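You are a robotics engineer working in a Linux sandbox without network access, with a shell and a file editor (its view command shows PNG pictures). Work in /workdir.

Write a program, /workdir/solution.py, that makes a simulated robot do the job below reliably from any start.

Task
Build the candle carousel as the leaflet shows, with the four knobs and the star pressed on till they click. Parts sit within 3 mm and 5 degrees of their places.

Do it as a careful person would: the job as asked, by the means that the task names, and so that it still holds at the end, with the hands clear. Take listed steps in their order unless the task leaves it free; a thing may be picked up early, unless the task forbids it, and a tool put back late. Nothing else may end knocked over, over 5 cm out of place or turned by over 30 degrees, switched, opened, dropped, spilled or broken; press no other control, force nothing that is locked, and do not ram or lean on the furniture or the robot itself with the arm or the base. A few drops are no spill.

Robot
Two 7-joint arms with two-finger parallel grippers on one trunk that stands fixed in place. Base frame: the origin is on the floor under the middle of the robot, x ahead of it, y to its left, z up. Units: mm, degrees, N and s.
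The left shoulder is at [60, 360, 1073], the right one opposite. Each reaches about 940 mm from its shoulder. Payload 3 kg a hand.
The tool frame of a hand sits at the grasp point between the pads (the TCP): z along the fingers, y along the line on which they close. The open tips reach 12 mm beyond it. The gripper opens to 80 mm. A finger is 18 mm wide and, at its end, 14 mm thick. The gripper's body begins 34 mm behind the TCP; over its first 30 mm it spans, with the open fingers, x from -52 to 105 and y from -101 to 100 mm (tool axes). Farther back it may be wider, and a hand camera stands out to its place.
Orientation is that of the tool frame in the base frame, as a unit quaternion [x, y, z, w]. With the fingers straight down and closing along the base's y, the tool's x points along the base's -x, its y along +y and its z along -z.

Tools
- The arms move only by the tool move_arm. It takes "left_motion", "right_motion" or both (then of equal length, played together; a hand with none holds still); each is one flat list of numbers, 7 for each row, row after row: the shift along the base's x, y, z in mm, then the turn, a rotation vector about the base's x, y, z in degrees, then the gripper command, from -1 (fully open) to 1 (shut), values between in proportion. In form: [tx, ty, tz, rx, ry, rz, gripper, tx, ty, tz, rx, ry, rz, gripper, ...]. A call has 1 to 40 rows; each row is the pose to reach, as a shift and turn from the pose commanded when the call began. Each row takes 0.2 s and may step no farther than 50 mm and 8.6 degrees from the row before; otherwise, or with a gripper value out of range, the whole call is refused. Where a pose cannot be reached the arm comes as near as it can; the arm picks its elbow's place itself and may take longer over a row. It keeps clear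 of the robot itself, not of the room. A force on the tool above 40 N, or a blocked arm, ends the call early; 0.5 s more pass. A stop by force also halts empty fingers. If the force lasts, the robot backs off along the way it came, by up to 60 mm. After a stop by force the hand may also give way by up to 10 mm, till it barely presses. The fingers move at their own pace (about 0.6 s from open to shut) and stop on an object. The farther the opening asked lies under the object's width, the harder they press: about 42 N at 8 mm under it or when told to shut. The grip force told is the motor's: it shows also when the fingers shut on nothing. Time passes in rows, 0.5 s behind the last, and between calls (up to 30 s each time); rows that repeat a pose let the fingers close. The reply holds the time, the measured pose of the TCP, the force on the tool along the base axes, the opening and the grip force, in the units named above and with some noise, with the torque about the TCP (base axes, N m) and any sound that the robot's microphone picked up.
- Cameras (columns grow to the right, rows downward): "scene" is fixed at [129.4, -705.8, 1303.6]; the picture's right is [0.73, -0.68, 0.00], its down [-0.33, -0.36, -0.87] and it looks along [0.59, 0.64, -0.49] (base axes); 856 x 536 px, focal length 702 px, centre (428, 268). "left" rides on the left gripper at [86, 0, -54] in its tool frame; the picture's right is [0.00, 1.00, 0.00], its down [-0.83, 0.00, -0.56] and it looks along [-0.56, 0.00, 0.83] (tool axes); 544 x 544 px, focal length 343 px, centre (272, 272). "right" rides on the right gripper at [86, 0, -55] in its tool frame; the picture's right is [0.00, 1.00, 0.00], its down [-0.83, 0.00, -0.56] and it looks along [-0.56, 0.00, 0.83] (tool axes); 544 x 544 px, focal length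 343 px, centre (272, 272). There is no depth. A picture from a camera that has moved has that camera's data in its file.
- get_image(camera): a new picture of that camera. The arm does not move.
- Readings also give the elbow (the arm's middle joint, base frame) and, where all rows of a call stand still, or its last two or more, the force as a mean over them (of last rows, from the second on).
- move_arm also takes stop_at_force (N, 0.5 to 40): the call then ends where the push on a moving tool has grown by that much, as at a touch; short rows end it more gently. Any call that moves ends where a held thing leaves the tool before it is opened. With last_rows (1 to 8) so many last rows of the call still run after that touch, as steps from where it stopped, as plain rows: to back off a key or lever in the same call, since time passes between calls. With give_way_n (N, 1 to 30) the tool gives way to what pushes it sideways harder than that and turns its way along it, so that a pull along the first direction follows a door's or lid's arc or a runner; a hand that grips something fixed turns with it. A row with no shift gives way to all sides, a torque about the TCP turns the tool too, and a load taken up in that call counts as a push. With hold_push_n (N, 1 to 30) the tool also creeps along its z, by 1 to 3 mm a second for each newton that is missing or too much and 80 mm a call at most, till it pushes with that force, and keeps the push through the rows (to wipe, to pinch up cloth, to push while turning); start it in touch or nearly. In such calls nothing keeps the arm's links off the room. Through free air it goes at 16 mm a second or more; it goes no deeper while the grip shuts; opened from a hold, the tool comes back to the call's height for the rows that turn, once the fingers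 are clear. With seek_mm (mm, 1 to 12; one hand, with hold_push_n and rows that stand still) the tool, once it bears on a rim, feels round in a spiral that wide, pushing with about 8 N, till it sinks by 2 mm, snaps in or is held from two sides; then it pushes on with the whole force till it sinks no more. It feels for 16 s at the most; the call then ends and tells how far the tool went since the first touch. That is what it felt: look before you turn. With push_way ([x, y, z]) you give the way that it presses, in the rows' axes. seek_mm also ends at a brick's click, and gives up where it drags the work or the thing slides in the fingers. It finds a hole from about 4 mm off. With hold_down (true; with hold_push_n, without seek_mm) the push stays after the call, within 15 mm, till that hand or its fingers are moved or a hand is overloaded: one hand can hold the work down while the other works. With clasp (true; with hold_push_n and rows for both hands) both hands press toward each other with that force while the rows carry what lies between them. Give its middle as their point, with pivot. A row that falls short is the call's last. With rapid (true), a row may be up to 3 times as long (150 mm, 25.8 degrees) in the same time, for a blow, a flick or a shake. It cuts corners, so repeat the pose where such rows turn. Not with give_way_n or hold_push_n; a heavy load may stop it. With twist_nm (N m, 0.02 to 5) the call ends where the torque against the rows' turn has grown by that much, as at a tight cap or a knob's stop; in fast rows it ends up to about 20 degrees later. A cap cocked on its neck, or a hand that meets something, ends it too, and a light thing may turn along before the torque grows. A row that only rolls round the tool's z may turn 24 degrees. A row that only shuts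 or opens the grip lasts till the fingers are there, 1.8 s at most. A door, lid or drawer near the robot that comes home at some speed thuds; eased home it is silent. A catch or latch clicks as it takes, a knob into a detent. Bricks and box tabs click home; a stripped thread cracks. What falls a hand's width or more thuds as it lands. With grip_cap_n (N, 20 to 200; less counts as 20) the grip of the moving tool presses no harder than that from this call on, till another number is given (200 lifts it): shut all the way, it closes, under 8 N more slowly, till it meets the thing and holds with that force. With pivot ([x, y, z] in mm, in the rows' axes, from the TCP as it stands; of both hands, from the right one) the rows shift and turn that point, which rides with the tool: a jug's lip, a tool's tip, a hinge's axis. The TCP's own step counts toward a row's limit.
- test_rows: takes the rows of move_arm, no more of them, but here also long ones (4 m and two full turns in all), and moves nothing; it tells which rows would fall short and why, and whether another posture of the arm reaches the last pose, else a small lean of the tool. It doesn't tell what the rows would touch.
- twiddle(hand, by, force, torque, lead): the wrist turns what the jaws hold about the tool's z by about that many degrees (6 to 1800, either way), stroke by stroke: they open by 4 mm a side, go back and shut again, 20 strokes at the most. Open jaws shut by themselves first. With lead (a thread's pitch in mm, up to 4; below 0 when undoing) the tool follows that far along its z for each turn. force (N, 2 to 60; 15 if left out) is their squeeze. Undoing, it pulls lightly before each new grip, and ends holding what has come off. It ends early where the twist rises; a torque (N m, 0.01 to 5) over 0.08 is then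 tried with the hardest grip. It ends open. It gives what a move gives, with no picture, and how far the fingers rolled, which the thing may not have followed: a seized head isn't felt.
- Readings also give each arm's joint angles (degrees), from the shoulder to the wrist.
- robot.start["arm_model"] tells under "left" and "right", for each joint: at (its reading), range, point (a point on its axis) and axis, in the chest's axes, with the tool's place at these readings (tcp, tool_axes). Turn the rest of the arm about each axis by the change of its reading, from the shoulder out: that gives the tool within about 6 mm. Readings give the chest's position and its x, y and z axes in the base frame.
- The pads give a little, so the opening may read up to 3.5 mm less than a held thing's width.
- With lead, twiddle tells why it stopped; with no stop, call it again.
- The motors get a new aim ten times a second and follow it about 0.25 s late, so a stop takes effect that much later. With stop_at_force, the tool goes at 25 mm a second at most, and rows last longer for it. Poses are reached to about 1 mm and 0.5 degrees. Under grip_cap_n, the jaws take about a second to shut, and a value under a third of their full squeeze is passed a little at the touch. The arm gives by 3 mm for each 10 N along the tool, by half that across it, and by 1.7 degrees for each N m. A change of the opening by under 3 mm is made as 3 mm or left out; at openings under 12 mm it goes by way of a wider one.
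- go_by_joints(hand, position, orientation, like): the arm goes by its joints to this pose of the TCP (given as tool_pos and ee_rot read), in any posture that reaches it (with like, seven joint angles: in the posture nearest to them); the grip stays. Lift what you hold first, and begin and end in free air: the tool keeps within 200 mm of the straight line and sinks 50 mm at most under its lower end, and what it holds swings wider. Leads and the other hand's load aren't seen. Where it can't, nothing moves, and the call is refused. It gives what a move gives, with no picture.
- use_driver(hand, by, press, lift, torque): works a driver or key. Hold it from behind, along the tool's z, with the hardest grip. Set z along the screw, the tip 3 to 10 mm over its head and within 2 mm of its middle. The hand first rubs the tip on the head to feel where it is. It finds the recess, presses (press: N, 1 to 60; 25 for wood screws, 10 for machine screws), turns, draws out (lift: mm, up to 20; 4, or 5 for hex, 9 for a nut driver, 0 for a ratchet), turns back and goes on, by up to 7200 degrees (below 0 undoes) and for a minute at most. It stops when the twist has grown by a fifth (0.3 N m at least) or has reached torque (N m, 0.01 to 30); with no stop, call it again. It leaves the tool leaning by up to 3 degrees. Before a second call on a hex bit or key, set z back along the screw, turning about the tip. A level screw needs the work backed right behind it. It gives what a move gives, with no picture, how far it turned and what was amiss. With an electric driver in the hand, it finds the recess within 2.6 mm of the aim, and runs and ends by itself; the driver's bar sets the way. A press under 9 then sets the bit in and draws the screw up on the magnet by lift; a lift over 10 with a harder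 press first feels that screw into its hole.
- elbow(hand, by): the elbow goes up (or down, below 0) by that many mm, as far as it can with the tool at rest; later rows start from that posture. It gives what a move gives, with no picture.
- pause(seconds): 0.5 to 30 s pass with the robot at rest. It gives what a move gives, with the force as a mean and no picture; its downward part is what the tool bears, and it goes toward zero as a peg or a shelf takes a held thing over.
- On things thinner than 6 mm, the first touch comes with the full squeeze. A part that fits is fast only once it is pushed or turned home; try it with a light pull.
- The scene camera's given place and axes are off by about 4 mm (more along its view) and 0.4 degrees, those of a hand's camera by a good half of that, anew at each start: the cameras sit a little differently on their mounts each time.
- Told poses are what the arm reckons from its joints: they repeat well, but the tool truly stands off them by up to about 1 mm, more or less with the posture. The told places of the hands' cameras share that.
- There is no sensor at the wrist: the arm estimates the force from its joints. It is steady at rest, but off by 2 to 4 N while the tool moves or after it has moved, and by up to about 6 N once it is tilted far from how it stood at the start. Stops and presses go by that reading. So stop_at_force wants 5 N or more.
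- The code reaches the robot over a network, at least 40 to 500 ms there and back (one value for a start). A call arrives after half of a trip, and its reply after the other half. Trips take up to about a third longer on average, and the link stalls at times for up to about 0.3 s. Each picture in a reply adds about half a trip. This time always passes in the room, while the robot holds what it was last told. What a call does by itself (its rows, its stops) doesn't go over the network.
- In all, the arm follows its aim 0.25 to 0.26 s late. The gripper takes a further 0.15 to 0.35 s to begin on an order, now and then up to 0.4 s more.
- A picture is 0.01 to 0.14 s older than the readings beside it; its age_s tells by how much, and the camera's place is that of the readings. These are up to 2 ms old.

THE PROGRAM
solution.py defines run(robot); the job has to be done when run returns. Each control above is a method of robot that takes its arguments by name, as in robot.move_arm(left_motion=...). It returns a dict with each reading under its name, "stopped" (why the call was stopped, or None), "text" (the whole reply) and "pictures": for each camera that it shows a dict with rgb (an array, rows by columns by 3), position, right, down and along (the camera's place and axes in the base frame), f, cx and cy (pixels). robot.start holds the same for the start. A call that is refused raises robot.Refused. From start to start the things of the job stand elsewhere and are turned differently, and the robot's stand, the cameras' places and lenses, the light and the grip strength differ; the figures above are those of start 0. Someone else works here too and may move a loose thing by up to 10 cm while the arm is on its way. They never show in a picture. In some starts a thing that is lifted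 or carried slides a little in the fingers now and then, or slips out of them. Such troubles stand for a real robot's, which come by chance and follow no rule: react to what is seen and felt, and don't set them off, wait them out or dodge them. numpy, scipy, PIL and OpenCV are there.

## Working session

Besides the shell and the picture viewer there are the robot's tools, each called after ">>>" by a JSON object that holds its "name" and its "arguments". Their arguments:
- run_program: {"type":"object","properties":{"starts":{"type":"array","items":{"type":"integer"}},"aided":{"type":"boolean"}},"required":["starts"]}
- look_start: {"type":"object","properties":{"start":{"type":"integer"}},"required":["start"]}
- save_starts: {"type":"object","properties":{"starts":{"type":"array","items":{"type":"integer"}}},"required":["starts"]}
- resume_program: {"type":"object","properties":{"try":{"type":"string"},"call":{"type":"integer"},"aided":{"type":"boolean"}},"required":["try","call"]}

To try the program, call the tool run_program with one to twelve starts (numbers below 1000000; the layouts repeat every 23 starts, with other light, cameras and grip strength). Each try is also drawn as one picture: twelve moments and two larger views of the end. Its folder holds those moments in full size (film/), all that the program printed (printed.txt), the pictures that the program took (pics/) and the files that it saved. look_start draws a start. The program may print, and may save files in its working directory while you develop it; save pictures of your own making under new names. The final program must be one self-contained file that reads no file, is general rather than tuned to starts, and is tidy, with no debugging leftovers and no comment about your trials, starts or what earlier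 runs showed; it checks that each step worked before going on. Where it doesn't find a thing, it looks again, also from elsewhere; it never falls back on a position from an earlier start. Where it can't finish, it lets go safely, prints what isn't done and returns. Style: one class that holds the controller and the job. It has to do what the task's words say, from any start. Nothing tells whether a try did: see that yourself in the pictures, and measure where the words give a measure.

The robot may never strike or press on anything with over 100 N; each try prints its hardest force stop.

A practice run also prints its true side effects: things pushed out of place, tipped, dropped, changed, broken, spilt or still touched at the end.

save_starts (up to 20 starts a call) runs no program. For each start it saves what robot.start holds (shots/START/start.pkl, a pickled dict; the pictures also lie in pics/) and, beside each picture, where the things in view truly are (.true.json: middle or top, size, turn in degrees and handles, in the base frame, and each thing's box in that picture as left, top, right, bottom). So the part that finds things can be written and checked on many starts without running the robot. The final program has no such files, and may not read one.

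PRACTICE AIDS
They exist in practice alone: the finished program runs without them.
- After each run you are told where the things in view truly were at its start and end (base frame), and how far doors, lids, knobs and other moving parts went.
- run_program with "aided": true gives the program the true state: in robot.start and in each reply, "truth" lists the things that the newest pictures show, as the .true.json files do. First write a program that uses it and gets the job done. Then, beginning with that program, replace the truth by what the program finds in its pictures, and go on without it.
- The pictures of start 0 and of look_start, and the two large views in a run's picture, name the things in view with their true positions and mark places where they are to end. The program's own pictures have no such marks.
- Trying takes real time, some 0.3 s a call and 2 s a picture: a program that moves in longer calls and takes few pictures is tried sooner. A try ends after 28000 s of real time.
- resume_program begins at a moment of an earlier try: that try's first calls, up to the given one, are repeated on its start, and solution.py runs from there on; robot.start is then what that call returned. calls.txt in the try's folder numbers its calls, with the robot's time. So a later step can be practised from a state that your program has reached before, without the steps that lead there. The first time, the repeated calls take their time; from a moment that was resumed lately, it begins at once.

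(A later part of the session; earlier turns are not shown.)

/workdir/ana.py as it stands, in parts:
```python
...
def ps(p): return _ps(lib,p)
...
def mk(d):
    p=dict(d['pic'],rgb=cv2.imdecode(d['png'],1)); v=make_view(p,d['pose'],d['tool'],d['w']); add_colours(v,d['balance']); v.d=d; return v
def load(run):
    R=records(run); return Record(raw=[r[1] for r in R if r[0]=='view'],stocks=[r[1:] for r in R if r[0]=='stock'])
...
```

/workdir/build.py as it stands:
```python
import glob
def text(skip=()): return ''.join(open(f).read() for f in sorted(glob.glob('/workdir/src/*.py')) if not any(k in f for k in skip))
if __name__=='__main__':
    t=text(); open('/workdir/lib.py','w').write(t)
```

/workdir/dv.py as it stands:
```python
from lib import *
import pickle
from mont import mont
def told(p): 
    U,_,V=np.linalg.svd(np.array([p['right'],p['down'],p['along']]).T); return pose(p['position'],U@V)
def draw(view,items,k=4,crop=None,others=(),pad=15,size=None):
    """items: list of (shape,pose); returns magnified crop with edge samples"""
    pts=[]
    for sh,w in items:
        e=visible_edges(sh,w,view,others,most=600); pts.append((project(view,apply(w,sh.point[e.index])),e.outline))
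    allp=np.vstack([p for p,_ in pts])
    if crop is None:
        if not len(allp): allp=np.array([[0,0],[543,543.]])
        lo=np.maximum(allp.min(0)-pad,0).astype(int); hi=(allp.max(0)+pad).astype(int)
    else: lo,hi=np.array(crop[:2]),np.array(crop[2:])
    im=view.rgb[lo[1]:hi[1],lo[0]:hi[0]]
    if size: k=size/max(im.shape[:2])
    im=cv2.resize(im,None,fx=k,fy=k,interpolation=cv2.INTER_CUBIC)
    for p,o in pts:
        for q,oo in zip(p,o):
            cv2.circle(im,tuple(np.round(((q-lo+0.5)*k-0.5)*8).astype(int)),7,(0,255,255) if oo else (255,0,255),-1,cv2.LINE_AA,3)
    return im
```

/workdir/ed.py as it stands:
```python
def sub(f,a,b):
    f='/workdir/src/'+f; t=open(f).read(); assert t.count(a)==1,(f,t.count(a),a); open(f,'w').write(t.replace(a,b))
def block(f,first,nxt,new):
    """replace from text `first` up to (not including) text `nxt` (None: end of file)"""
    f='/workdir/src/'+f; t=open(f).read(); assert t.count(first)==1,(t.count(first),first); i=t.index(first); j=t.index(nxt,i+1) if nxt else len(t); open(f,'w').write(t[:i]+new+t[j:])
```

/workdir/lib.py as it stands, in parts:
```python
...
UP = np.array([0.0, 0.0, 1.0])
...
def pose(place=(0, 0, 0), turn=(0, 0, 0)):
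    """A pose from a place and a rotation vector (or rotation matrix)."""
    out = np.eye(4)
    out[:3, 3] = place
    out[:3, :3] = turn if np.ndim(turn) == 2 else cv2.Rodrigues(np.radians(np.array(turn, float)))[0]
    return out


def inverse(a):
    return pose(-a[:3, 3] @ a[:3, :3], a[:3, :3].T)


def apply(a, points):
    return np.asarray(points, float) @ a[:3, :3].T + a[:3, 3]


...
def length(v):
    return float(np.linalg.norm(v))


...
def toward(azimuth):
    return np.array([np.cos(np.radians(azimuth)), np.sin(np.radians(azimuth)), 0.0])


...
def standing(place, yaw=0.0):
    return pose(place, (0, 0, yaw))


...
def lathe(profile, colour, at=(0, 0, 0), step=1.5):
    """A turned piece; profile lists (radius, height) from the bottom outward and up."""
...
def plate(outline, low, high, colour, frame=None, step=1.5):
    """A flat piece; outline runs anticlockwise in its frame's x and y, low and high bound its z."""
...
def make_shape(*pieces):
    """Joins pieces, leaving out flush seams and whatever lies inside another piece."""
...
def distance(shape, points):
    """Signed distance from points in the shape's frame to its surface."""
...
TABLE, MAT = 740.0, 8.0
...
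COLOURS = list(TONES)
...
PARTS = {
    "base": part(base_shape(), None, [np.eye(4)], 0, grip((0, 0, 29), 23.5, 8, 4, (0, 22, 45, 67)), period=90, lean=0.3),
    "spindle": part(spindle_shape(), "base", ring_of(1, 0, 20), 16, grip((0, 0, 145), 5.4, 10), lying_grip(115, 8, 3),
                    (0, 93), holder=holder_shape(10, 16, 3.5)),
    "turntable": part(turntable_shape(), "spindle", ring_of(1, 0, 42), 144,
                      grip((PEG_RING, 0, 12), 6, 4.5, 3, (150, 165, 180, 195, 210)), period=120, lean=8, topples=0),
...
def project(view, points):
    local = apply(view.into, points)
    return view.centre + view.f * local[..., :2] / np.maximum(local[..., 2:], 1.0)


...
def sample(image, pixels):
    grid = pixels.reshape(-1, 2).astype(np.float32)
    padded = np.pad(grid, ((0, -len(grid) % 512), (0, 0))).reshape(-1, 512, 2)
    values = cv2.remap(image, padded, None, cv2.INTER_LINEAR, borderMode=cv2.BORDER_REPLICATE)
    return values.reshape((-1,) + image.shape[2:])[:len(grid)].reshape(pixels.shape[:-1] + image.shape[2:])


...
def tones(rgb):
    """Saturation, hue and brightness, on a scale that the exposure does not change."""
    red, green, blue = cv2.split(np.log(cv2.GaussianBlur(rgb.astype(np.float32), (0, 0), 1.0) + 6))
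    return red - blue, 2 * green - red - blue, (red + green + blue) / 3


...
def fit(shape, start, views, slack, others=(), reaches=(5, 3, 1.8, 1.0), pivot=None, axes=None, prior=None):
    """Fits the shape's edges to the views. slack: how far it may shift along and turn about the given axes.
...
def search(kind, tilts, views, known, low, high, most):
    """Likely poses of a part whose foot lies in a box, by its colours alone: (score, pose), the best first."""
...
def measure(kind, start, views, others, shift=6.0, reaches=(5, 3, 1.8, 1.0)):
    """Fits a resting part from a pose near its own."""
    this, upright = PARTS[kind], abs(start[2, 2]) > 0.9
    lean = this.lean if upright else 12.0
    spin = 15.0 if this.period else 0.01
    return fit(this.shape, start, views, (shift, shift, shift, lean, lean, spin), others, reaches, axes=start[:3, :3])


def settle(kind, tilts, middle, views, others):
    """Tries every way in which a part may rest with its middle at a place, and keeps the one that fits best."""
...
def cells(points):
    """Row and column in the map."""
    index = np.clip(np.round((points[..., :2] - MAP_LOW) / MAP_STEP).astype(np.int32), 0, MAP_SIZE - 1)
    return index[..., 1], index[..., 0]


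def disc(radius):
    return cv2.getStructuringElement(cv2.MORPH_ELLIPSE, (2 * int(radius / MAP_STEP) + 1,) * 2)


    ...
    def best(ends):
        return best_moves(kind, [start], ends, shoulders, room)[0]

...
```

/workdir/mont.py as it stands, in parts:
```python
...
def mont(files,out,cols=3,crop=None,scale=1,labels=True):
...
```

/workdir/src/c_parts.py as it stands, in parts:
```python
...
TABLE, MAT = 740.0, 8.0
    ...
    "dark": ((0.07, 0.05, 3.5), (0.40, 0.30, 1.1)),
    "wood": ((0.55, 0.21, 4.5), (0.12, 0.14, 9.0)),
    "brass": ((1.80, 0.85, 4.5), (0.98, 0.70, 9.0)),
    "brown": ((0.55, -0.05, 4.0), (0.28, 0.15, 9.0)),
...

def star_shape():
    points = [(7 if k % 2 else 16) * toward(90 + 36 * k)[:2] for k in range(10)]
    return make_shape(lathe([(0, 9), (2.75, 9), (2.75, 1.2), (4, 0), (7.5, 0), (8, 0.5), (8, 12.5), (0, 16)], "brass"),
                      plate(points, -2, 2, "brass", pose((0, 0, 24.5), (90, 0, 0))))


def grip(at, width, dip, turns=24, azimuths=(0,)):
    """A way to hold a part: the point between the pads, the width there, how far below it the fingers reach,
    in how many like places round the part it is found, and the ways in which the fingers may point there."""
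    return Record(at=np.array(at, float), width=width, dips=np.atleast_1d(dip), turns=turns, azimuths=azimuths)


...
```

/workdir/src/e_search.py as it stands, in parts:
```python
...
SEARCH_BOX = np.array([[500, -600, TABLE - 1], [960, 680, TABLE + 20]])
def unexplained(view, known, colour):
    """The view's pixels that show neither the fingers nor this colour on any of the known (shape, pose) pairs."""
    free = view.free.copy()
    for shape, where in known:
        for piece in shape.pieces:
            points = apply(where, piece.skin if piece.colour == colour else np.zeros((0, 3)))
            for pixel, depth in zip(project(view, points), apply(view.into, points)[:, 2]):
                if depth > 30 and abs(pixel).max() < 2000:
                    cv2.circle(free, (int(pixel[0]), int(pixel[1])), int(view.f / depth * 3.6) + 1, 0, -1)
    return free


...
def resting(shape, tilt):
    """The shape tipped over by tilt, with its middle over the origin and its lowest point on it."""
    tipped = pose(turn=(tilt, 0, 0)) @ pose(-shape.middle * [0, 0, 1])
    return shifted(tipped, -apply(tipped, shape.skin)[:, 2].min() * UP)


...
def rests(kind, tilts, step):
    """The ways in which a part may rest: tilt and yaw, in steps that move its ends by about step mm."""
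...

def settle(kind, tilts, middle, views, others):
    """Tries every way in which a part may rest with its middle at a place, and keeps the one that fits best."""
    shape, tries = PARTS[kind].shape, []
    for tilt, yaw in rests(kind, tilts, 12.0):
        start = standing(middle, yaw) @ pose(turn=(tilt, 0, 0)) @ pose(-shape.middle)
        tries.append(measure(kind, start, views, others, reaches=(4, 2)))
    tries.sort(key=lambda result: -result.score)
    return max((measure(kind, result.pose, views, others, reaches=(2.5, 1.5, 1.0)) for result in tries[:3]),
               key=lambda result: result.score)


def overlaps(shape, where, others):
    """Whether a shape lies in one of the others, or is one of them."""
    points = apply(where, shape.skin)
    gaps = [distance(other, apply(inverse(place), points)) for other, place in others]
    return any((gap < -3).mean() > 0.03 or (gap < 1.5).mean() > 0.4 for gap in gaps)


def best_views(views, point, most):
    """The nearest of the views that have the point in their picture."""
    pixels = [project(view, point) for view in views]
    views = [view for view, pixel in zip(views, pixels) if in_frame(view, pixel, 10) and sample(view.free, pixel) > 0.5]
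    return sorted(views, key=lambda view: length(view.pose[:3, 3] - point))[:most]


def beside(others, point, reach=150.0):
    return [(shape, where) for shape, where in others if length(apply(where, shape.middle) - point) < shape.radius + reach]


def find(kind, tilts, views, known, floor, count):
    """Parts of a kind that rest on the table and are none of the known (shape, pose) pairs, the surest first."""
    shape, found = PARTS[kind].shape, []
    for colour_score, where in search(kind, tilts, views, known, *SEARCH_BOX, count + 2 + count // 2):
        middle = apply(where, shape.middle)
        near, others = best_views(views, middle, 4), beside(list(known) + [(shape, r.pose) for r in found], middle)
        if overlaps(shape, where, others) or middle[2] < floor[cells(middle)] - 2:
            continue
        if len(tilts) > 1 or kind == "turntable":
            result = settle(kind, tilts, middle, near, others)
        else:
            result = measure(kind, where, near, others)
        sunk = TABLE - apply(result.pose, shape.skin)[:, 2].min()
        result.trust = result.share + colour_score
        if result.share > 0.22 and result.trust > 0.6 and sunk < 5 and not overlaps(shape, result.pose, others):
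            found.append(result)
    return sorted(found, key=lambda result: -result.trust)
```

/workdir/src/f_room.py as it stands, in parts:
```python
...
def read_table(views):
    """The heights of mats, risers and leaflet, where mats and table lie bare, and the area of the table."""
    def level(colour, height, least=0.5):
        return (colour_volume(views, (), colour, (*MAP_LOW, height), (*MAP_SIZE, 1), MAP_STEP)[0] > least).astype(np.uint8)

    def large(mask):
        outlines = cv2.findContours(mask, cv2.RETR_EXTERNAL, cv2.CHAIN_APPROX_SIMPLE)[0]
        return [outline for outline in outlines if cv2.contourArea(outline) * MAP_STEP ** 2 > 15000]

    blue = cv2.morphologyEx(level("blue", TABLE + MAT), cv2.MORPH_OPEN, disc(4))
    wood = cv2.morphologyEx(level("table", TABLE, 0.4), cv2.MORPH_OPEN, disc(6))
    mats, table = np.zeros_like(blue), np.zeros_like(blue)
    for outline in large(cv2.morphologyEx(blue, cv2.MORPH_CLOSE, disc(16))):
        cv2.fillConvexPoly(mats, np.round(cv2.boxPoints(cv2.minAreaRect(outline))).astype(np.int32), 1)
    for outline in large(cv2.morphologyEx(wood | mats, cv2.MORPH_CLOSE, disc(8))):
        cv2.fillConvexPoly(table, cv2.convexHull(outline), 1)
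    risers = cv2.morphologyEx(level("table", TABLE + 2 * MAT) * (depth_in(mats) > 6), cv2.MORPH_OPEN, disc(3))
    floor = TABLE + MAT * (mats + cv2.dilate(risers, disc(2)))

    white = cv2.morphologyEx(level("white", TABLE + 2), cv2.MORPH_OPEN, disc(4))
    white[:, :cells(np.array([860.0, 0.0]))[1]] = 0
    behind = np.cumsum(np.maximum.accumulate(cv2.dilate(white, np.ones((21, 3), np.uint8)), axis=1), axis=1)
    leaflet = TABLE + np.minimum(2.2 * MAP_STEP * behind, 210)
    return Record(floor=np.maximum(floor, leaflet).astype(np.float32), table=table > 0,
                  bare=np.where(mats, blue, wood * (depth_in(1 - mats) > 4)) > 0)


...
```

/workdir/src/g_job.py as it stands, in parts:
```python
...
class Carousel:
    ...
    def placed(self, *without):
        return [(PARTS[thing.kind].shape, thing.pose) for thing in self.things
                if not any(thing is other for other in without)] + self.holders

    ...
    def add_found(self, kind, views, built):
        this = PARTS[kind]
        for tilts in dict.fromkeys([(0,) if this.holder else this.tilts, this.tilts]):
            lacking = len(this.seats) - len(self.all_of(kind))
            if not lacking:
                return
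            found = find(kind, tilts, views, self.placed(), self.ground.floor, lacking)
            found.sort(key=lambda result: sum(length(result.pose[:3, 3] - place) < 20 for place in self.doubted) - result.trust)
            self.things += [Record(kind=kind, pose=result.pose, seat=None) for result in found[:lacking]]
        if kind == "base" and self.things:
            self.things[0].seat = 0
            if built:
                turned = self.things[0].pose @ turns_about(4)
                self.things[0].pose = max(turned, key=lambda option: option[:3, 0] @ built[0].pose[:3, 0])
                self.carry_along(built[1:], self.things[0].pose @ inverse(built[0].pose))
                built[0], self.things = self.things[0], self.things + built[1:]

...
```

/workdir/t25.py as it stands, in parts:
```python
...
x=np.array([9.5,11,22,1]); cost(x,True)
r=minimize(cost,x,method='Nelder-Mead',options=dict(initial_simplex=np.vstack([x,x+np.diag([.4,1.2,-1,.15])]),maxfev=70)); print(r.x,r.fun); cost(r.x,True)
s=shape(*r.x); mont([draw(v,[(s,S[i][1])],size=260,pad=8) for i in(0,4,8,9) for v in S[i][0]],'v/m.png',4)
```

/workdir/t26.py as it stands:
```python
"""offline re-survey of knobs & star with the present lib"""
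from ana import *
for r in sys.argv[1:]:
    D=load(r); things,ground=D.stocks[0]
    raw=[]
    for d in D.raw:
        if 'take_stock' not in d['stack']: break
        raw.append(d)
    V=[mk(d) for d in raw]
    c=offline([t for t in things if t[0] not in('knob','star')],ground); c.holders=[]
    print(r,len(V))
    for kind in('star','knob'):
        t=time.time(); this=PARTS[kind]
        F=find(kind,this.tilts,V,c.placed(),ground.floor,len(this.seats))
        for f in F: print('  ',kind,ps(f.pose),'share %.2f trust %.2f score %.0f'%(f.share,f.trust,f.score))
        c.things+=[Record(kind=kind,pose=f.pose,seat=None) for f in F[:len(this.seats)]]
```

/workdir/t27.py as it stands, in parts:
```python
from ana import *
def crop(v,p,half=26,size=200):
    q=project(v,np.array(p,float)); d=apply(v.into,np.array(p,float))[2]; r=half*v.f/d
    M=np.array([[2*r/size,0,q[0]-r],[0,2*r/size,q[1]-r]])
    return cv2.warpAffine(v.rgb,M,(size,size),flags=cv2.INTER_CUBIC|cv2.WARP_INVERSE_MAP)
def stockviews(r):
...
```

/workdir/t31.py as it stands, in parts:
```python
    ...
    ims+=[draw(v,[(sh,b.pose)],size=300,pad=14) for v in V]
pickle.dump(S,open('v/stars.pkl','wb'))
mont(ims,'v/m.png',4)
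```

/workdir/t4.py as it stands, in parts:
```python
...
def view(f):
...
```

View /workdir/v/m.png

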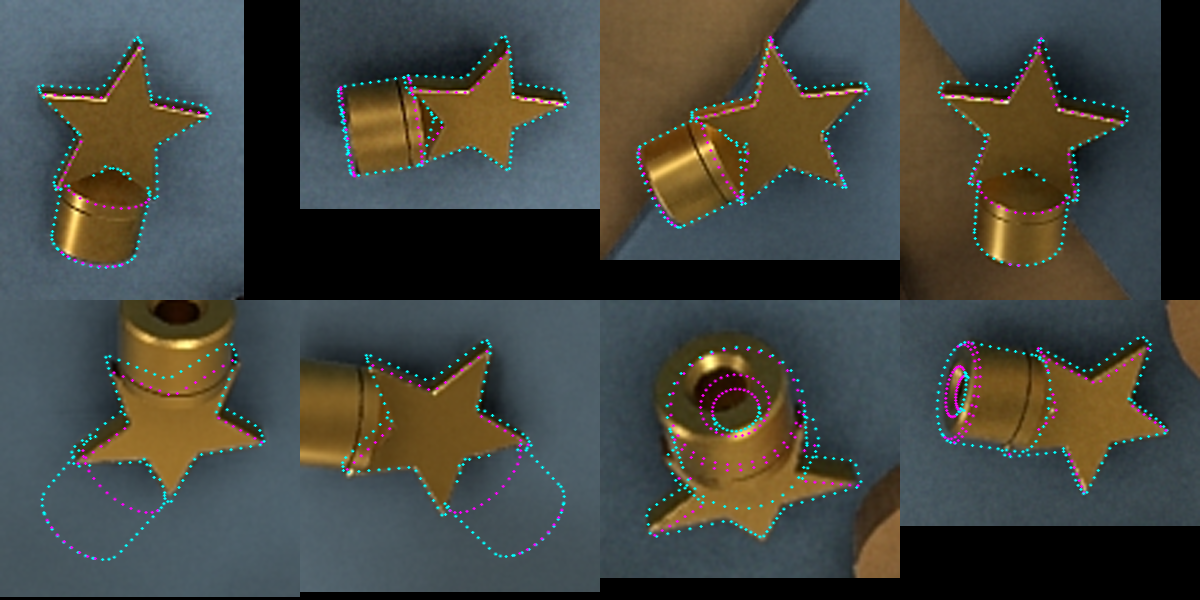

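```bash
cd /workdir && cat > t32.py <<'E'
from ana import *
from scipy.optimize import minimize
S=pickle.load(open('v/stars.pkl','rb')); sh=PARTS['star'].shape; T=[]
for r,vs,p in S:
    D=load(r); V=[mk(D.raw[i]) for i in vs]; c=apply(p,sh.middle)
    t=time.time(); F=search('star',(0,101),V,[],np.r_[c[:2]-25,TABLE-1],np.r_[c[:2]+25,TABLE+20],3)
    R=[(s,settle('star',(0,101),apply(w,sh.middle),V,[]),measure('star',w,V,[])) for s,w in F]
    for s,a,b in R: print(r,round(s,2),ps(a.pose),round(a.share,2),round(a.score),'|',ps(b.pose),round(b.share,2),round(b.score))
    b=max([x for _,a,b in R for x in(a,b)],key=lambda x:x.score); T.append([V,b.pose])
    br=[np.median(sample(cv2.merge(tones(v.rgb)),project(v,apply(b.pose,[[0,0,24],[3,0,26],[-3,0,26]]))),0).round(2) for v in V]
    print('  brass',[np.round(sample(v.colours[COLOURS.index('brass')],project(v,apply(b.pose,[[0,0,24],[0,0,6]]))),2) for v in V],br,D.raw[vs[0]]['balance'])
def shape(r,h,hc,R,ri,c,t):
    points = [(ri if k % 2 else R) * toward(90 + 36 * k)[:2] for k in range(10)]
    return make_shape(lathe([(0, 9), (2.9, 9), (2.9, 1.2), (4.1, 0), (r-.5, 0), (r, 0.5), (r, h), (0, hc)], "brass"),
                      plate(points, -t, t, "brass", pose((0, 0, c), (90, 0, 0))))
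def cost(x,show=False):
    s=shape(*x); tot=0
    for it in T:
        V,p=it
        r=fit(s,p,V,(2,2,2,5,5,5),reaches=(3,1.5,0.8),axes=p[:3,:3]); tot+=r.share
        if show: print(round(r.share,2),ps(r.pose),'roll %.1f'%np.degrees(np.arcsin(r.pose[2,0])),'low %.1f'%apply(r.pose,s.skin)[:,2].min()); it[1]=r.pose
    return -tot/len(T)
x=np.array([8,12.5,16,15.5,6.8,24.5,1.6]); cost(x,True)
r=minimize(cost,x,method='Nelder-Mead',options=dict(initial_simplex=np.vstack([x,x+np.diag([.3,1,1.5,.5,.4,.6,-.3])]),maxfev=160)); print(r.x.round(2),r.fun); cost(r.x,True)
s=shape(*r.x); mont([draw(v,[(s,p)],size=300,pad=14) for V,p in T for v in V],'v/m.png',4)
E
python t32.py
```

```text
009_start2301 0.62 (646.2 124.1 758.5 | t105.5 az179 yaw-94.2) 0.29 -11 | (647.2 125.1 757.2 | t101.1 az-177 yaw-88.8) 0.34 37
009_start2301 0.52 (637.6 119.3 734.6 | t7.1 az3 yaw0.7) 0.19 -84 | (621.7 125.6 759.0 | t99.2 az-14 yaw76.9) 0.16 -140
009_start2301 0.47 (639.3 138.5 730.4 | t6.6 az-58 yaw42.5) 0.18 -83 | (640.1 116.8 758.1 | t92.5 az99 yaw-171.6) 0.15 -138
  brass [array([0.61, 0.59], dtype=float32), array([0.71, 0.63], dtype=float32)] [array([1.13, 0.55, 4.28], dtype=float32), array([1.19, 0.58, 4.46], dtype=float32)] namespace(table=array([0.7728892 , 0.24435519], dtype=float32), gain=np.float32(0.99908054))
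009_start2305 0.67 (734.9 194.6 759.1 | t113.5 az143 yaw-125.2) 0.31 7 | (708.1 210.2 757.2 | t108.9 az-19 yaw72.9) 0.22 -77
009_start2305 0.49 (705.5 187.1 751.8 | t88.5 az72 yaw162.2) 0.28 -17 | (724.8 205.7 750.9 | t76.5 az173 yaw-93.6) 0.17 -117
009_start2305 0.49 (720.9 201.8 755.3 | t95.4 az110 yaw-164.2) 0.17 -115 | (710.3 202.6 755.5 | t92.3 az58 yaw147.6) 0.15 -143
  brass [array([0.7, 0.6], dtype=float32), array([0.78, 0.71], dtype=float32)] [array([1.09, 0.56, 4.25], dtype=float32), array([1.16, 0.57, 4.1 ], dtype=float32)] namespace(table=array([0.72110677, 0.23141477], dtype=float32), gain=np.float32(1.0012093))
009_start2319 0.61 (671.3 374.1 731.4 | t2.3 az66 yaw46.5) 0.17 -98 | (655.2 374.3 761.1 | t112.7 az-3 yaw84.7) 0.14 -166
009_start2319 0.56 (659.2 371.5 741.8 | t6.8 az147 yaw40.4) 0.16 -114 | (676.2 378.1 759.4 | t106.7 az-158 yaw-66.0) 0.12 -183
009_start2319 0.46 (703.1 372.2 733.3 | t70.5 az171 yaw-97.2) 0.12 -131 | (664.2 373.4 752.4 | t103.4 az-4 yaw84.7) 0.14 -158
  brass [array([0.72, 0.72], dtype=float32), array([0.74, 0.08], dtype=float32)] [array([1.17, 0.58, 4.54], dtype=float32), array([1.19, 0.59, 4.25], dtype=float32)] namespace(table=array([0.7765132 , 0.24762788], dtype=float32), gain=np.float32(1.0002939))
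009_start2322 0.6 (736.6 382.9 761.2 | t107.4 az19 yaw112.1) 0.25 -53 | (737.4 380.7 758.3 | t102.9 az22 yaw114.5) 0.32 22
009_start2322 0.45 (742.8 387.6 729.5 | t4.9 az-173 yaw146.0) 0.14 -134 | (753.9 381.7 752.6 | t86.3 az158 yaw-111.7) 0.11 -185
009_start2322 0.45 (773.1 391.6 724.8 | t7.3 az157 yaw154.1) 0.16 -105 | (752.2 384.7 750.6 | t109.3 az25 yaw114.6) 0.21 -91
  brass [array([0.71, 0.64], dtype=float32), array([0.76, 0.82], dtype=float32)] [array([1.1 , 0.52, 4.52], dtype=float32), array([1.18, 0.61, 4.41], dtype=float32)] namespace(table=array([0.763296  , 0.24871475], dtype=float32), gain=np.float32(1.0030655))
0.32 (647.2 125.0 757.4 | t101.3 az-177 yaw-88.8) roll 7.7 low 747.2
0.29 (734.6 195.1 758.2 | t109.6 az144 yaw-125.0) roll -4.2 low 744.0
0.18 (669.8 374.5 728.9 | t5.6 az-12 yaw41.5) roll -3.4 low 728.1
0.32 (737.5 380.7 758.2 | t102.5 az22 yaw114.6) roll -10.3 low 747.8
[ 7.81 13.07 18.18 15.62  6.66 23.97  1.67] -0.3362710548094575
0.39 (646.9 125.0 757.0 | t99.7 az-177 yaw-88.3) roll 8.2 low 747.2
0.43 (732.2 196.7 757.0 | t100.1 az145 yaw-123.6) roll -9.0 low 747.1
0.19 (669.9 374.1 728.7 | t5.8 az-8 yaw40.3) roll -3.9 low 728.0
0.34 (737.7 380.7 757.9 | t101.8 az23 yaw114.6) roll -9.5 low 747.7
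```

View /workdir/v/m.png

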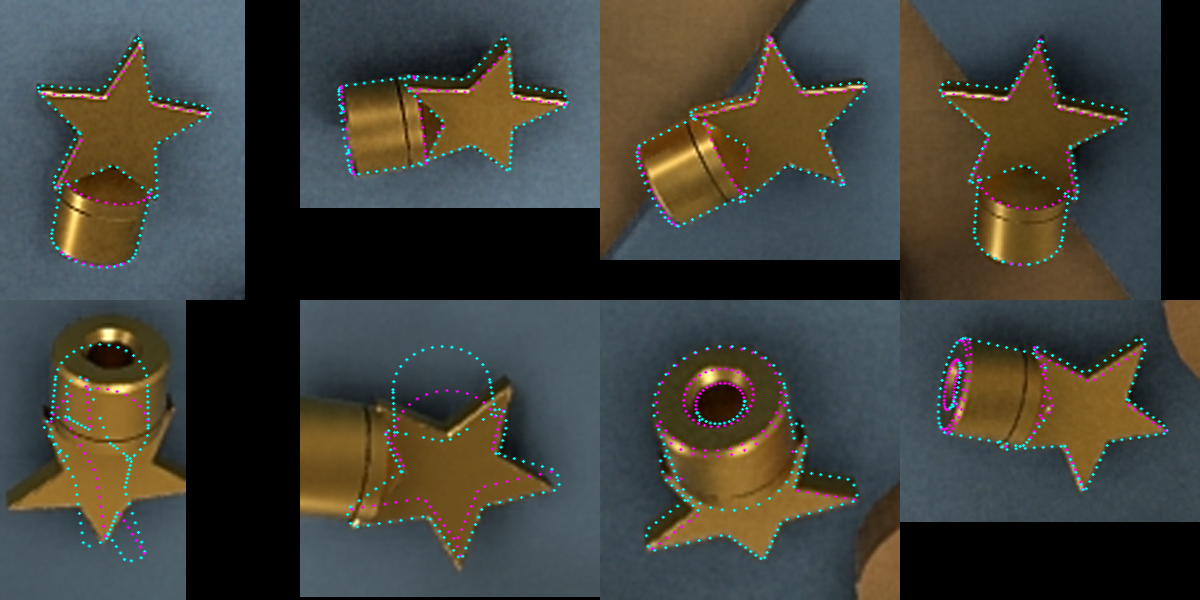

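```bash
cd /workdir && cat > t33.py <<'E'
from ana import *
S=pickle.load(open('v/stars.pkl','rb'))
for r,vs,p in S[:2]+S[3:]:
    D=load(r)
    for i in vs:
        v=mk(D.raw[i]); b=v.d['balance']; T=cv2.merge(tones(v.rgb))
        for name,pts in (('plate',np.array([[x,0,z] for x in(-3,0,3) for z in(21,24,27)])),('sleeve',np.array([[x,0,z] for x in range(-6,7,1) for z in(3,6,9)]))):
            t=sample(T,project(v,apply(p,pts))); s=0.73+t[:,0]-b.table[0]; h=0.25+t[:,1]-b.table[1]
            print(r,name,np.percentile(s,[5,50,95]).round(2),np.percentile(h,[5,50,95]).round(2))
E
python t33.py
```

```text
009_start2301 plate [1.06 1.09 1.12] [0.52 0.54 0.57]
009_start2301 sleeve [0.74 1.06 1.33] [0.46 0.55 0.62]
009_start2301 plate [1.09 1.14 1.16] [0.55 0.57 0.6 ]
009_start2301 sleeve [0.96 1.02 1.09] [0.48 0.51 0.55]
009_start2305 plate [1.08 1.09 1.11] [0.55 0.57 0.58]
009_start2305 sleeve [0.93 1.12 1.7 ] [0.5  0.59 0.73]
009_start2305 plate [1.13 1.15 1.2 ] [0.57 0.59 0.62]
009_start2305 sleeve [0.91 1.15 1.57] [0.46 0.59 0.77]
009_start2322 plate [1.01 1.04 1.17] [0.48 0.51 0.56]
009_start2322 sleeve [0.74 0.93 1.14] [0.25 0.54 0.64]
009_start2322 plate [1.13 1.15 1.18] [0.57 0.59 0.62]
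009_start2322 sleeve [0.9  1.14 1.2 ] [0.44 0.57 0.63]
```

```bash
cd /workdir && python - <<'E'
from ed import *
sub('c_parts.py','"brass": ((1.80, 0.85, 4.5), (0.98, 0.70, 9.0))','"brass": ((1.55, 0.73, 4.5), (0.88, 0.45, 9.0))')
sub('c_parts.py','"wood": ((0.55, 0.21, 4.5), (0.12, 0.14, 9.0))','"wood": ((0.56, 0.21, 4.5), (0.15, 0.14, 9.0))')
block('c_parts.py','def star_shape','def grip(','''def star_shape():
    """Its middle is that of the plate, about which it looks nearly the same in five turns."""
    points = [(6.6 if k % 2 else 15.7) * toward(90 + 36 * k)[:2] for k in range(10)]
    shape = make_shape(lathe([(0, 9), (2.9, 9), (2.9, 1.2), (4.1, 0), (7.3, 0), (7.8, 0.5), (7.8, 13), (0, 18)], "brass"),
                       plate(points, -1.6, 1.6, "brass", pose((0, 0, 24), (90, 0, 0))))
    shape.middle, shape.radius = 24 * UP, 26.0
    return shape


''')
block('e_search.py','def settle(','def overlaps','''def settle(kind, tilts, middle, views, others):
    """Tries every way in which a part may rest with its middle at a place, and keeps the one that fits best."""
    shape, tries = PARTS[kind].shape, []
    scale = max(max(view.f / length(view.pose[:3, 3] - middle) for view in views), 1.3)
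    for tilt, yaw in rests(kind, tilts, 10.0):
        start = standing(middle, yaw) @ pose(turn=(tilt, 0, 0)) @ pose(-shape.middle)
        tries.append(measure(kind, start, views, others, reaches=(2.8 * scale, 1.3 * scale)))
    tries.sort(key=lambda result: -result.score)
    return max((measure(kind, result.pose, views, others, reaches=(3, 1.8, 1.0)) for result in tries[:4]),
               key=lambda result: result.score)


''')
block('e_search.py','def overlaps','def best_views','''def overlaps(shape, where, others):
    """Whether a shape lies in one of the others, or is one of them."""
    for other, place in others:
        gap = distance(other, apply(inverse(place) @ where, shape.skin))
        if (gap < 1.5).mean() > 0.4 or (distance(shape, apply(inverse(where) @ place, other.skin)) < -3.5).sum() > 1:
            return True
        if (gap < -3).mean() > 0.03:
            return True
    return False


''')
block('e_search.py','def find(',None,'''def on_table(ground, point):
    """Whether a point is over the table and in front of the leaflet."""
    return cv2.dilate(ground.table.astype(np.uint8), disc(5))[cells(point)] and ground.floor[cells(point)] <= TABLE + 2 * MAT


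def find(kind, tilts, views, known, ground, count):
    """Parts of a kind that rest on the table and are none of the known (shape, pose) pairs, the surest first."""
    shape, found = PARTS[kind].shape, []
    for colour_score, where in search(kind, tilts, views, known, *SEARCH_BOX, 2 * count + 3):
        middle = apply(where, shape.middle)
        near, others = best_views(views, middle, 4), beside(list(known) + [(shape, r.pose) for r in found], middle)
        if sum(result.trust > 1.2 for result in found) >= count:
            break
        if not near or not on_table(ground, middle) or overlaps(shape, where, others):
            continue
        if len(tilts) > 1 or kind == "turntable":
            result = settle(kind, tilts, middle, near, others)
        else:
            result = measure(kind, where, near, others)
        sunk = TABLE - apply(result.pose, shape.skin)[:, 2].min()
        result.trust = result.share + colour_score
        if result.share > 0.22 and result.trust > 0.6 and sunk < 5 and not overlaps(shape, result.pose, others):
            found.append(result)
    return sorted(found, key=lambda result: -result.trust)
''')
sub('g_job.py','self.placed(), self.ground.floor, lacking)','self.placed(), self.ground, lacking)')
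E
sed -i 's/ground.floor,len/ground,len/' t26.py; python build.py; python t26.py 009_start2 009_start2301 009_start2305 & python t26.py 009_start2308 009_start2319 009_start2322 > v/o2.txt; wait; cat v/o2.txt
```

```text
009_start2 12
   star (768.7 242.2 760.1 | t103.0 az121 yaw-148.8) share 0.37 trust 1.07 score 60
   knob (619.0 -119.1 749.6 | t3.3 az-5 yaw80.1) share 0.76 trust 1.62 score 141
   knob (751.2 -117.1 749.8 | t3.0 az1 yaw80.1) share 0.75 trust 1.55 score 138
   knob (669.3 -256.2 749.7 | t2.2 az-35 yaw79.6) share 0.72 trust 1.50 score 132
   knob (828.8 347.6 758.9 | t81.9 az95 yaw-174.8) share 0.76 trust 1.23 score 59
   knob (578.7 -210.1 740.3 | t0.7 az115 yaw-0.0) share 0.44 trust 0.97 score 31
009_start2301 12
   star (645.2 124.3 759.6 | t102.5 az-177 yaw-90.7) share 0.39 trust 0.98 score 55
   knob (625.4 -241.6 762.7 | t178.7 az136 yaw0.0) share 0.55 trust 1.32 score 145
   knob (572.3 -414.3 756.7 | t157.3 az-11 yaw45.5) share 0.52 trust 1.24 score 63
   knob (669.8 -223.2 745.2 | t27.2 az91 yaw-163.9) share 0.59 trust 1.23 score 94
   knob (715.6 -235.7 762.6 | t178.7 az93 yaw0.0) share 0.46 trust 1.07 score 88
   knob (703.4 -510.3 747.5 | t77.7 az-91 yaw-0.9) share 0.39 trust 0.84 score 19
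   knob (528.4 45.4 750.5 | t83.2 az0 yaw90.3) share 0.34 trust 0.82 score 7
   knob (527.3 83.6 758.5 | t83.5 az0 yaw90.5) share 0.37 trust 0.81 score 14
   knob (584.3 68.8 766.9 | t108.5 az-177 yaw-74.9) share 0.36 trust 0.78 score 16
009_start2305 12
   star (732.0 196.5 758.2 | t99.6 az145 yaw-123.5) share 0.46 trust 1.15 score 139
   knob (661.9 -347.0 749.0 | t2.1 az118 yaw0.0) share 0.73 trust 1.51 score 134
   knob (677.9 -82.9 749.5 | t5.1 az-87 yaw0.0) share 0.64 trust 1.36 score 113
   knob (627.0 -84.9 749.3 | t1.4 az-120 yaw-0.0) share 0.62 trust 1.32 score 110
   knob (559.9 -215.3 761.1 | t178.2 az5 yaw0.0) share 0.57 trust 1.14 score 116
   knob (527.6 -334.7 753.1 | t81.4 az-0 yaw91.0) share 0.37 trust 0.77 score 21
   knob (597.0 -227.9 753.9 | t111.3 az-177 yaw-85.1) share 0.34 trust 0.74 score 10
   knob (593.0 -246.3 766.0 | t112.9 az-178 yaw-97.2) share 0.30 trust 0.73 score -0
009_start2308 12
   star (675.2 291.3 748.4 | t8.8 az-110 yaw32.3) share 0.24 trust 0.91 score -44
   knob (640.0 -170.7 749.1 | t0.3 az-102 yaw-0.0) share 0.76 trust 1.62 score 153
   knob (665.0 -75.6 748.4 | t2.4 az17 yaw80.4) share 0.68 trust 1.46 score 129
   knob (755.5 -108.0 748.4 | t4.8 az58 yaw120.8) share 0.64 trust 1.44 score 99
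   knob (574.4 -214.0 740.8 | t1.4 az166 yaw0.0) share 0.45 trust 0.96 score 35
   knob (806.6 -161.4 761.4 | t165.4 az-102 yaw-1.0) share 0.57 trust 0.96 score 72
   knob (529.0 390.2 745.1 | t81.0 az-0 yaw89.7) share 0.39 trust 0.83 score 20
   knob (527.8 404.8 753.0 | t81.1 az-1 yaw89.0) share 0.35 trust 0.78 score 11
009_start2319 12
   star (648.9 368.5 758.6 | t100.5 az14 yaw106.1) share 0.37 trust 1.03 score 73
   knob (644.5 -282.5 749.3 | t0.2 az-98 yaw-0.0) share 0.66 trust 1.49 score 118
   knob (576.4 -238.4 745.0 | t24.4 az-179 yaw-81.6) share 0.59 trust 1.28 score 67
   knob (665.5 -22.3 750.6 | t89.4 az87 yaw177.2) share 0.57 trust 1.23 score 121
   knob (577.0 -21.1 741.3 | t2.0 az-132 yaw-0.0) share 0.50 trust 1.18 score 47
   knob (533.1 62.4 761.9 | t100.1 az-180 yaw-83.4) share 0.37 trust 0.81 score 20
   knob (527.5 -373.4 756.1 | t81.3 az-0 yaw90.8) share 0.40 trust 0.81 score 27
   knob (583.6 469.7 755.8 | t109.6 az179 yaw-113.4) share 0.39 trust 0.80 score 20
   knob (532.6 47.4 764.3 | t99.9 az180 yaw-83.5) share 0.37 trust 0.79 score 16
009_start2322 12
   star (738.5 380.4 759.2 | t101.7 az23 yaw114.9) share 0.37 trust 1.00 score 60
   knob (660.0 -160.5 749.8 | t0.3 az130 yaw0.0) share 0.57 trust 1.39 score 87
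   knob (578.0 -321.7 741.9 | t22.4 az130 yaw166.9) share 0.45 trust 1.10 score 23
   knob (579.8 -42.1 741.5 | t8.2 az-177 yaw-42.1) share 0.36 trust 1.00 score 15
   knob (578.2 -191.1 739.0 | t11.4 az-153 yaw-41.6) share 0.37 trust 0.91 score 10
   knob (526.8 320.7 772.6 | t81.2 az0 yaw91.2) share 0.42 trust 0.81 score 37
   knob (536.0 77.1 754.5 | t100.0 az180 yaw-83.7) share 0.36 trust 0.79 score 15
   knob (535.5 47.8 757.1 | t100.0 az180 yaw-88.9) share 0.32 trust 0.74 score 4
   knob (534.7 -442.7 753.8 | t81.3 az23 yaw113.9) share 0.29 trust 0.70 score -1
```

```bash
cd /workdir && python - <<'E'
from ed import *
block('e_search.py','def settle(','def overlaps','''def unrest(shape, where, floor):
    """From 0 to 1: how far a pose is from resting on the floor, neither sunk into it nor floating."""
    points = apply(where, shape.skin)
    under = np.array([floor[cells(points + 4 * toward(azimuth))] for azimuth in range(0, 360, 90)])
    miss = max((under.min(0) - points[:, 2]).max(), (points[:, 2] - under.max(0)).min() - 1)
    return float(np.clip((miss - 2) / 4, 0, 1))


def settle(kind, tilts, near, views, others, floor):
    """Tries every way in which a part may rest about where a pose is, and keeps the one that fits best."""
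    shape, tries = PARTS[kind].shape, []
    middle = apply(near, shape.middle)
    foot = np.r_[middle[:2], apply(near, shape.skin)[:, 2].min()]
    scale = max(max(view.f / length(view.pose[:3, 3] - middle) for view in views), 1.3)

    def merit(result):
        return result.score - 0.2 * result.seen * unrest(shape, result.pose, floor)

    for start in [near] + [standing(foot, yaw) @ resting(shape, tilt) for tilt, yaw in rests(kind, tilts, 10.0)]:
        tries.append(measure(kind, start, views, others, reaches=(2.8 * scale, 1.3 * scale)))
    best = sorted(tries, key=merit)[-5:]
    return max((measure(kind, result.pose, views, others, reaches=(3, 1.8, 1.0)) for result in best), key=merit)


''')
block('e_search.py','def find(',None,'''def find(kind, tilts, views, known, ground, count):
    """Parts of a kind that rest on the table and are none of the known (shape, pose) pairs, the surest first."""
    shape, fitted, found = PARTS[kind].shape, [], []
    for colour_score, where in search(kind, tilts, views, known, *SEARCH_BOX, 2 * count + 4):
        middle = apply(where, shape.middle)
        sure = [(shape, result.pose) for result in fitted if result.trust > 1.2]
        near, others = best_views(views, middle, 4), beside(list(known) + sure, middle)
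        if len(sure) == count or not near or not on_table(ground, middle) or overlaps(shape, where, others):
            continue
        if len(tilts) > 1 or kind == "turntable":
            result = settle(kind, tilts, where, near, others, ground.floor)
        else:
            result = measure(kind, where, near, others)
        result.trust = result.share + colour_score - 0.2 * unrest(shape, result.pose, ground.floor)
        if result.share > 0.22 and result.trust > 0.6 and not overlaps(shape, result.pose, others):
            fitted.append(result)
    for result in sorted(fitted, key=lambda result: -result.trust):
        if not overlaps(shape, result.pose, [(shape, other.pose) for other in found]):
            found.append(result)
    return found
''')
E
python build.py; time python t26.py 009_start2 009_start2301 009_start2305 & python t26.py 009_start2308 009_start2319 009_start2322 > v/o2.txt; wait; cat v/o2.txt
```

```text
009_start2 12
   star (768.7 242.2 760.1 | t103.0 az121 yaw-148.8) share 0.37 trust 1.07 score 60
   knob (751.2 -117.1 749.8 | t2.9 az-0 yaw80.1) share 0.74 trust 1.54 score 135
   knob (669.5 -256.3 749.7 | t0.9 az-108 yaw-0.0) share 0.73 trust 1.51 score 132
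   knob (619.6 -118.9 749.6 | t2.5 az-138 yaw-40.3) share 0.76 trust 1.43 score 141
   knob (832.3 357.3 770.0 | t125.5 az-168 yaw-27.6) share 0.61 trust 1.08 score 63
   knob (578.7 -210.1 740.3 | t0.7 az114 yaw-0.0) share 0.44 trust 0.97 score 31
   knob (528.5 -383.5 751.7 | t81.0 az0 yaw89.6) share 0.38 trust 0.76 score 19
   knob (529.5 404.3 746.4 | t80.8 az-1 yaw89.7) share 0.37 trust 0.74 score 14
   knob (833.9 490.7 748.6 | t62.1 az-7 yaw82.7) share 0.30 trust 0.68 score 0
   knob (601.4 -345.4 751.3 | t110.4 az-180 yaw-114.6) share 0.23 trust 0.61 score -23
009_start2301 12
   star (645.2 124.3 759.6 | t102.5 az-177 yaw-90.7) share 0.39 trust 0.98 score 55
   knob (625.3 -241.5 749.6 | t0.4 az-142 yaw-0.0) share 0.79 trust 1.56 score 146
   knob (715.3 -234.9 749.3 | t4.8 az-58 yaw39.9) share 0.65 trust 1.26 score 107
   knob (669.8 -223.0 745.1 | t25.8 az91 yaw164.0) share 0.58 trust 1.22 score 91
   knob (571.8 -414.9 758.4 | t156.6 az19 yaw118.1) share 0.50 trust 1.21 score 57
009_start2305 12
   star (732.0 196.5 758.2 | t99.6 az145 yaw-123.5) share 0.46 trust 1.15 score 139
   knob (662.5 -347.2 749.1 | t6.7 az144 yaw-120.2) share 0.73 trust 1.51 score 135
   knob (677.9 -82.9 749.4 | t5.1 az-88 yaw0.0) share 0.63 trust 1.35 score 112
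   knob (627.0 -84.8 749.3 | t1.5 az-118 yaw-0.0) share 0.62 trust 1.32 score 108
   knob (559.9 -215.3 761.1 | t178.3 az8 yaw0.0) share 0.57 trust 1.14 score 117
   knob (527.8 -376.5 751.5 | t81.2 az0 yaw90.0) share 0.42 trust 0.81 score 31
   knob (597.3 -237.9 753.9 | t111.7 az-178 yaw-84.7) share 0.35 trust 0.78 score 16
   knob (527.9 -335.2 752.1 | t81.0 az0 yaw90.7) share 0.36 trust 0.75 score 14
   knob (606.7 497.2 752.6 | t118.6 az170 yaw-101.6) share 0.29 trust 0.74 score -1
   knob (849.6 484.1 750.2 | t92.3 az176 yaw-93.8) share 0.26 trust 0.65 score -8
009_start2308 12
   star (670.5 268.6 757.8 | t99.6 az77 yaw167.5) share 0.40 trust 1.07 score 88
   knob (665.1 -76.0 748.3 | t4.0 az66 yaw120.9) share 0.67 trust 1.45 score 126
   knob (755.6 -108.0 748.3 | t4.5 az58 yaw120.7) share 0.65 trust 1.44 score 100
   knob (640.0 -170.7 749.0 | t0.2 az-94 yaw0.0) share 0.76 trust 1.42 score 152
   knob (574.4 -214.0 740.8 | t1.3 az167 yaw0.0) share 0.45 trust 0.96 score 35
   knob (528.5 -377.8 753.3 | t81.5 az0 yaw90.3) share 0.41 trust 0.74 score 29
   knob (539.9 391.2 741.0 | t14.3 az-171 yaw-80.0) share 0.25 trust 0.69 score -8
   knob (702.5 165.3 748.2 | t70.6 az82 yaw-179.5) share 0.22 trust 0.63 score -19
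009_start2319 12
   star (648.9 368.5 758.6 | t100.5 az14 yaw106.1) share 0.37 trust 1.03 score 73
   knob (644.2 -282.8 749.2 | t3.6 az46 yaw120.7) share 0.65 trust 1.48 score 117
   knob (576.4 -238.5 745.1 | t24.4 az-179 yaw-81.6) share 0.59 trust 1.28 score 67
   knob (665.6 -22.3 750.2 | t89.0 az87 yaw177.0) share 0.58 trust 1.24 score 113
   knob (577.0 -21.1 741.3 | t2.0 az-129 yaw-0.0) share 0.50 trust 1.18 score 47
   knob (583.5 469.7 756.1 | t109.6 az179 yaw-112.1) share 0.39 trust 0.80 score 19
   knob (528.6 -338.4 749.3 | t81.3 az-0 yaw89.6) share 0.40 trust 0.80 score 28
   knob (528.2 -372.6 751.1 | t81.8 az-0 yaw89.8) share 0.35 trust 0.75 score 12
   knob (629.1 546.5 745.3 | t81.2 az89 yaw178.9) share 0.37 trust 0.67 score 13
009_start2322 12
   star (738.5 380.4 759.2 | t101.7 az23 yaw114.9) share 0.37 trust 1.00 score 60
   knob (659.8 -160.7 749.8 | t2.2 az41 yaw120.1) share 0.59 trust 1.41 score 94
   knob (578.0 -321.7 741.9 | t22.3 az130 yaw166.8) share 0.45 trust 1.10 score 23
   knob (579.8 -42.1 741.5 | t8.3 az-179 yaw-42.1) share 0.36 trust 1.00 score 15
   knob (577.1 -191.8 739.6 | t1.6 az-167 yaw-0.0) share 0.37 trust 0.91 score 10
   knob (536.9 69.7 749.4 | t100.0 az-180 yaw-90.4) share 0.36 trust 0.79 score 14
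   knob (660.8 530.1 751.7 | t86.7 az-4 yaw85.7) share 0.34 trust 0.79 score 9
   knob (536.2 48.6 753.5 | t99.9 az180 yaw-88.9) share 0.32 trust 0.75 score 5
   knob (531.2 459.5 745.3 | t80.5 az-0 yaw89.7) share 0.43 trust 0.72 score 29
   knob (536.1 34.4 753.4 | t100.1 az180 yaw-89.1) share 0.32 trust 0.70 score 4
   knob (534.7 -442.7 753.7 | t81.3 az23 yaw113.9) share 0.29 trust 0.64 score -2
real	0m57.479s
user	0m55.509s
sys	0m0.509s
```

```bash
cd /workdir && cat > t34.py <<'E'
from t27 import *
ims=[]
for r in ('009_start2','009_start2308'):
    D,V=stockviews(r); things,g=D.stocks[0]
    f=g.floor; im=np.zeros(f.shape+(3,),np.uint8); im[g.table]=(120,90,40); im[f>744]=(60,90,160); im[f>752]=(255,255,0); im[f>760]=(255,255,255)
    for k,p,s in things:
        rr,cc=cells(apply(p,PARTS[k].shape.middle)); cv2.circle(im,(int(cc),int(rr)),2,(255,0,0),-1)
    ims.append(im[150:950,60:420].transpose(1,0,2)[::-1,::-1].copy())
D,V=stockviews('009_start2'); p=[p for k,p,s in D.stocks[0][0] if k=='fan'][0]
B=best_views(V,p[:3,3],2)
ims.append(np.hstack([cv2.resize(draw(v,[(PARTS['fan'].shape,p)],size=400),(400,360)) for v in B]))
mont(ims,'v/m.png',1)
E
python t34.py
```

```text
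(no output)
```

View /workdir/v/m.png

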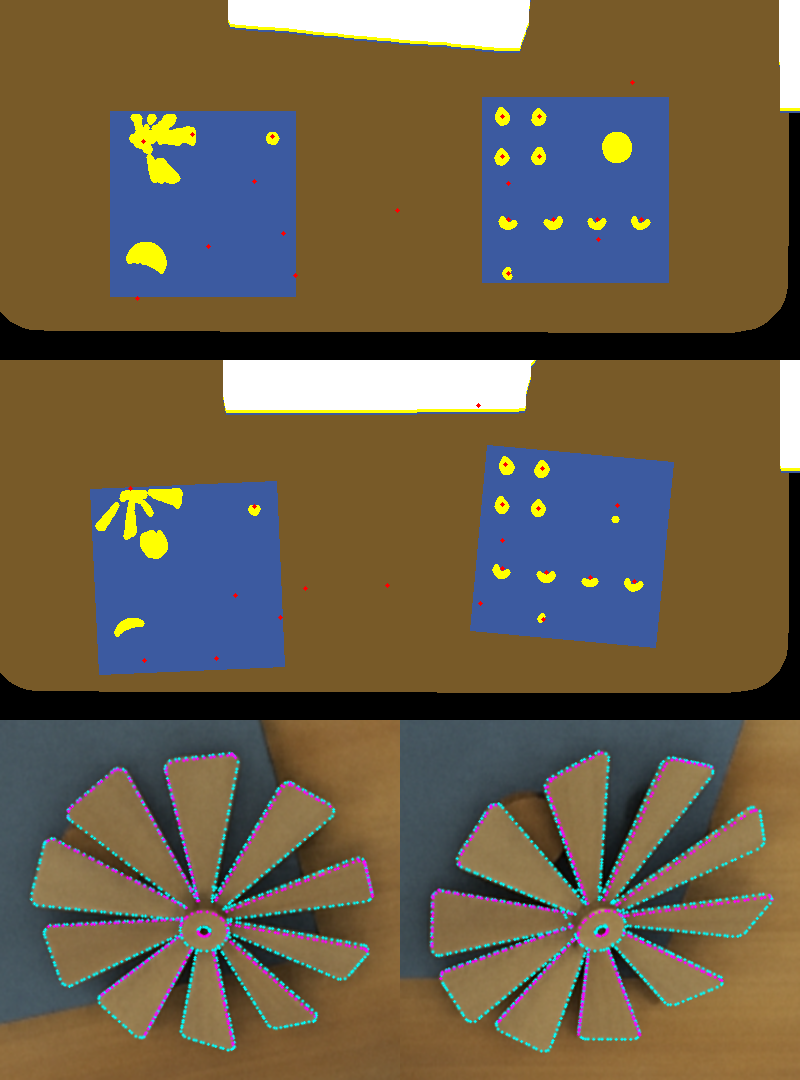

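```bash
cd /workdir && python - <<'E'
from ed import *
sub('e_search.py','depth * 3.6) + 1','depth * 4.8) + 1')
sub('e_search.py','other.skin)) < -3.5).sum() > 1','other.skin)) < -2.5).sum() > 2')
sub('f_room.py','''    def large(mask):''','''    def large(mask, area=15000):''')
sub('f_room.py','MAP_STEP ** 2 > 15000]','MAP_STEP ** 2 > area]')
sub('f_room.py','''    floor = TABLE + MAT * (mats + cv2.dilate(risers, disc(2)))
''','''    risers = cv2.drawContours(np.zeros_like(mats), large(risers, 480), -1, 1, cv2.FILLED)
    floor = TABLE + MAT * (mats + cv2.dilate(risers, disc(2)))
''')
E
python build.py; sed -i 's/    c=offline(\[t/    ground=read_table(V); c=offline([t/' t26.py;  python t26.py 009_start2 009_start2308 | grep -v "trust 0.[67]"
```

```text
009_start2 12
   star (768.7 242.2 760.1 | t103.0 az121 yaw-148.8) share 0.37 trust 1.07 score 60
   knob (619.6 -118.9 749.6 | t2.5 az-138 yaw-40.3) share 0.76 trust 1.62 score 141
   knob (751.2 -117.1 749.8 | t2.9 az-0 yaw80.1) share 0.74 trust 1.54 score 135
   knob (669.5 -256.3 749.7 | t0.9 az-108 yaw-0.0) share 0.73 trust 1.51 score 132
   knob (578.7 -210.1 740.3 | t0.7 az114 yaw-0.0) share 0.44 trust 0.97 score 31
009_start2308 12
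   star (670.5 268.6 757.8 | t99.6 az77 yaw167.5) share 0.40 trust 1.07 score 88
   knob (640.0 -170.7 749.0 | t0.2 az-94 yaw0.0) share 0.76 trust 1.62 score 152
   knob (665.1 -76.0 748.3 | t4.0 az66 yaw120.9) share 0.67 trust 1.45 score 126
   knob (755.6 -108.0 748.3 | t4.5 az58 yaw120.7) share 0.65 trust 1.44 score 100
   knob (574.4 -214.0 740.8 | t1.3 az167 yaw0.0) share 0.45 trust 0.96 score 35
   knob (816.5 516.8 747.0 | t13.2 az160 yaw-119.1) share 0.45 trust 0.83 score 27
```

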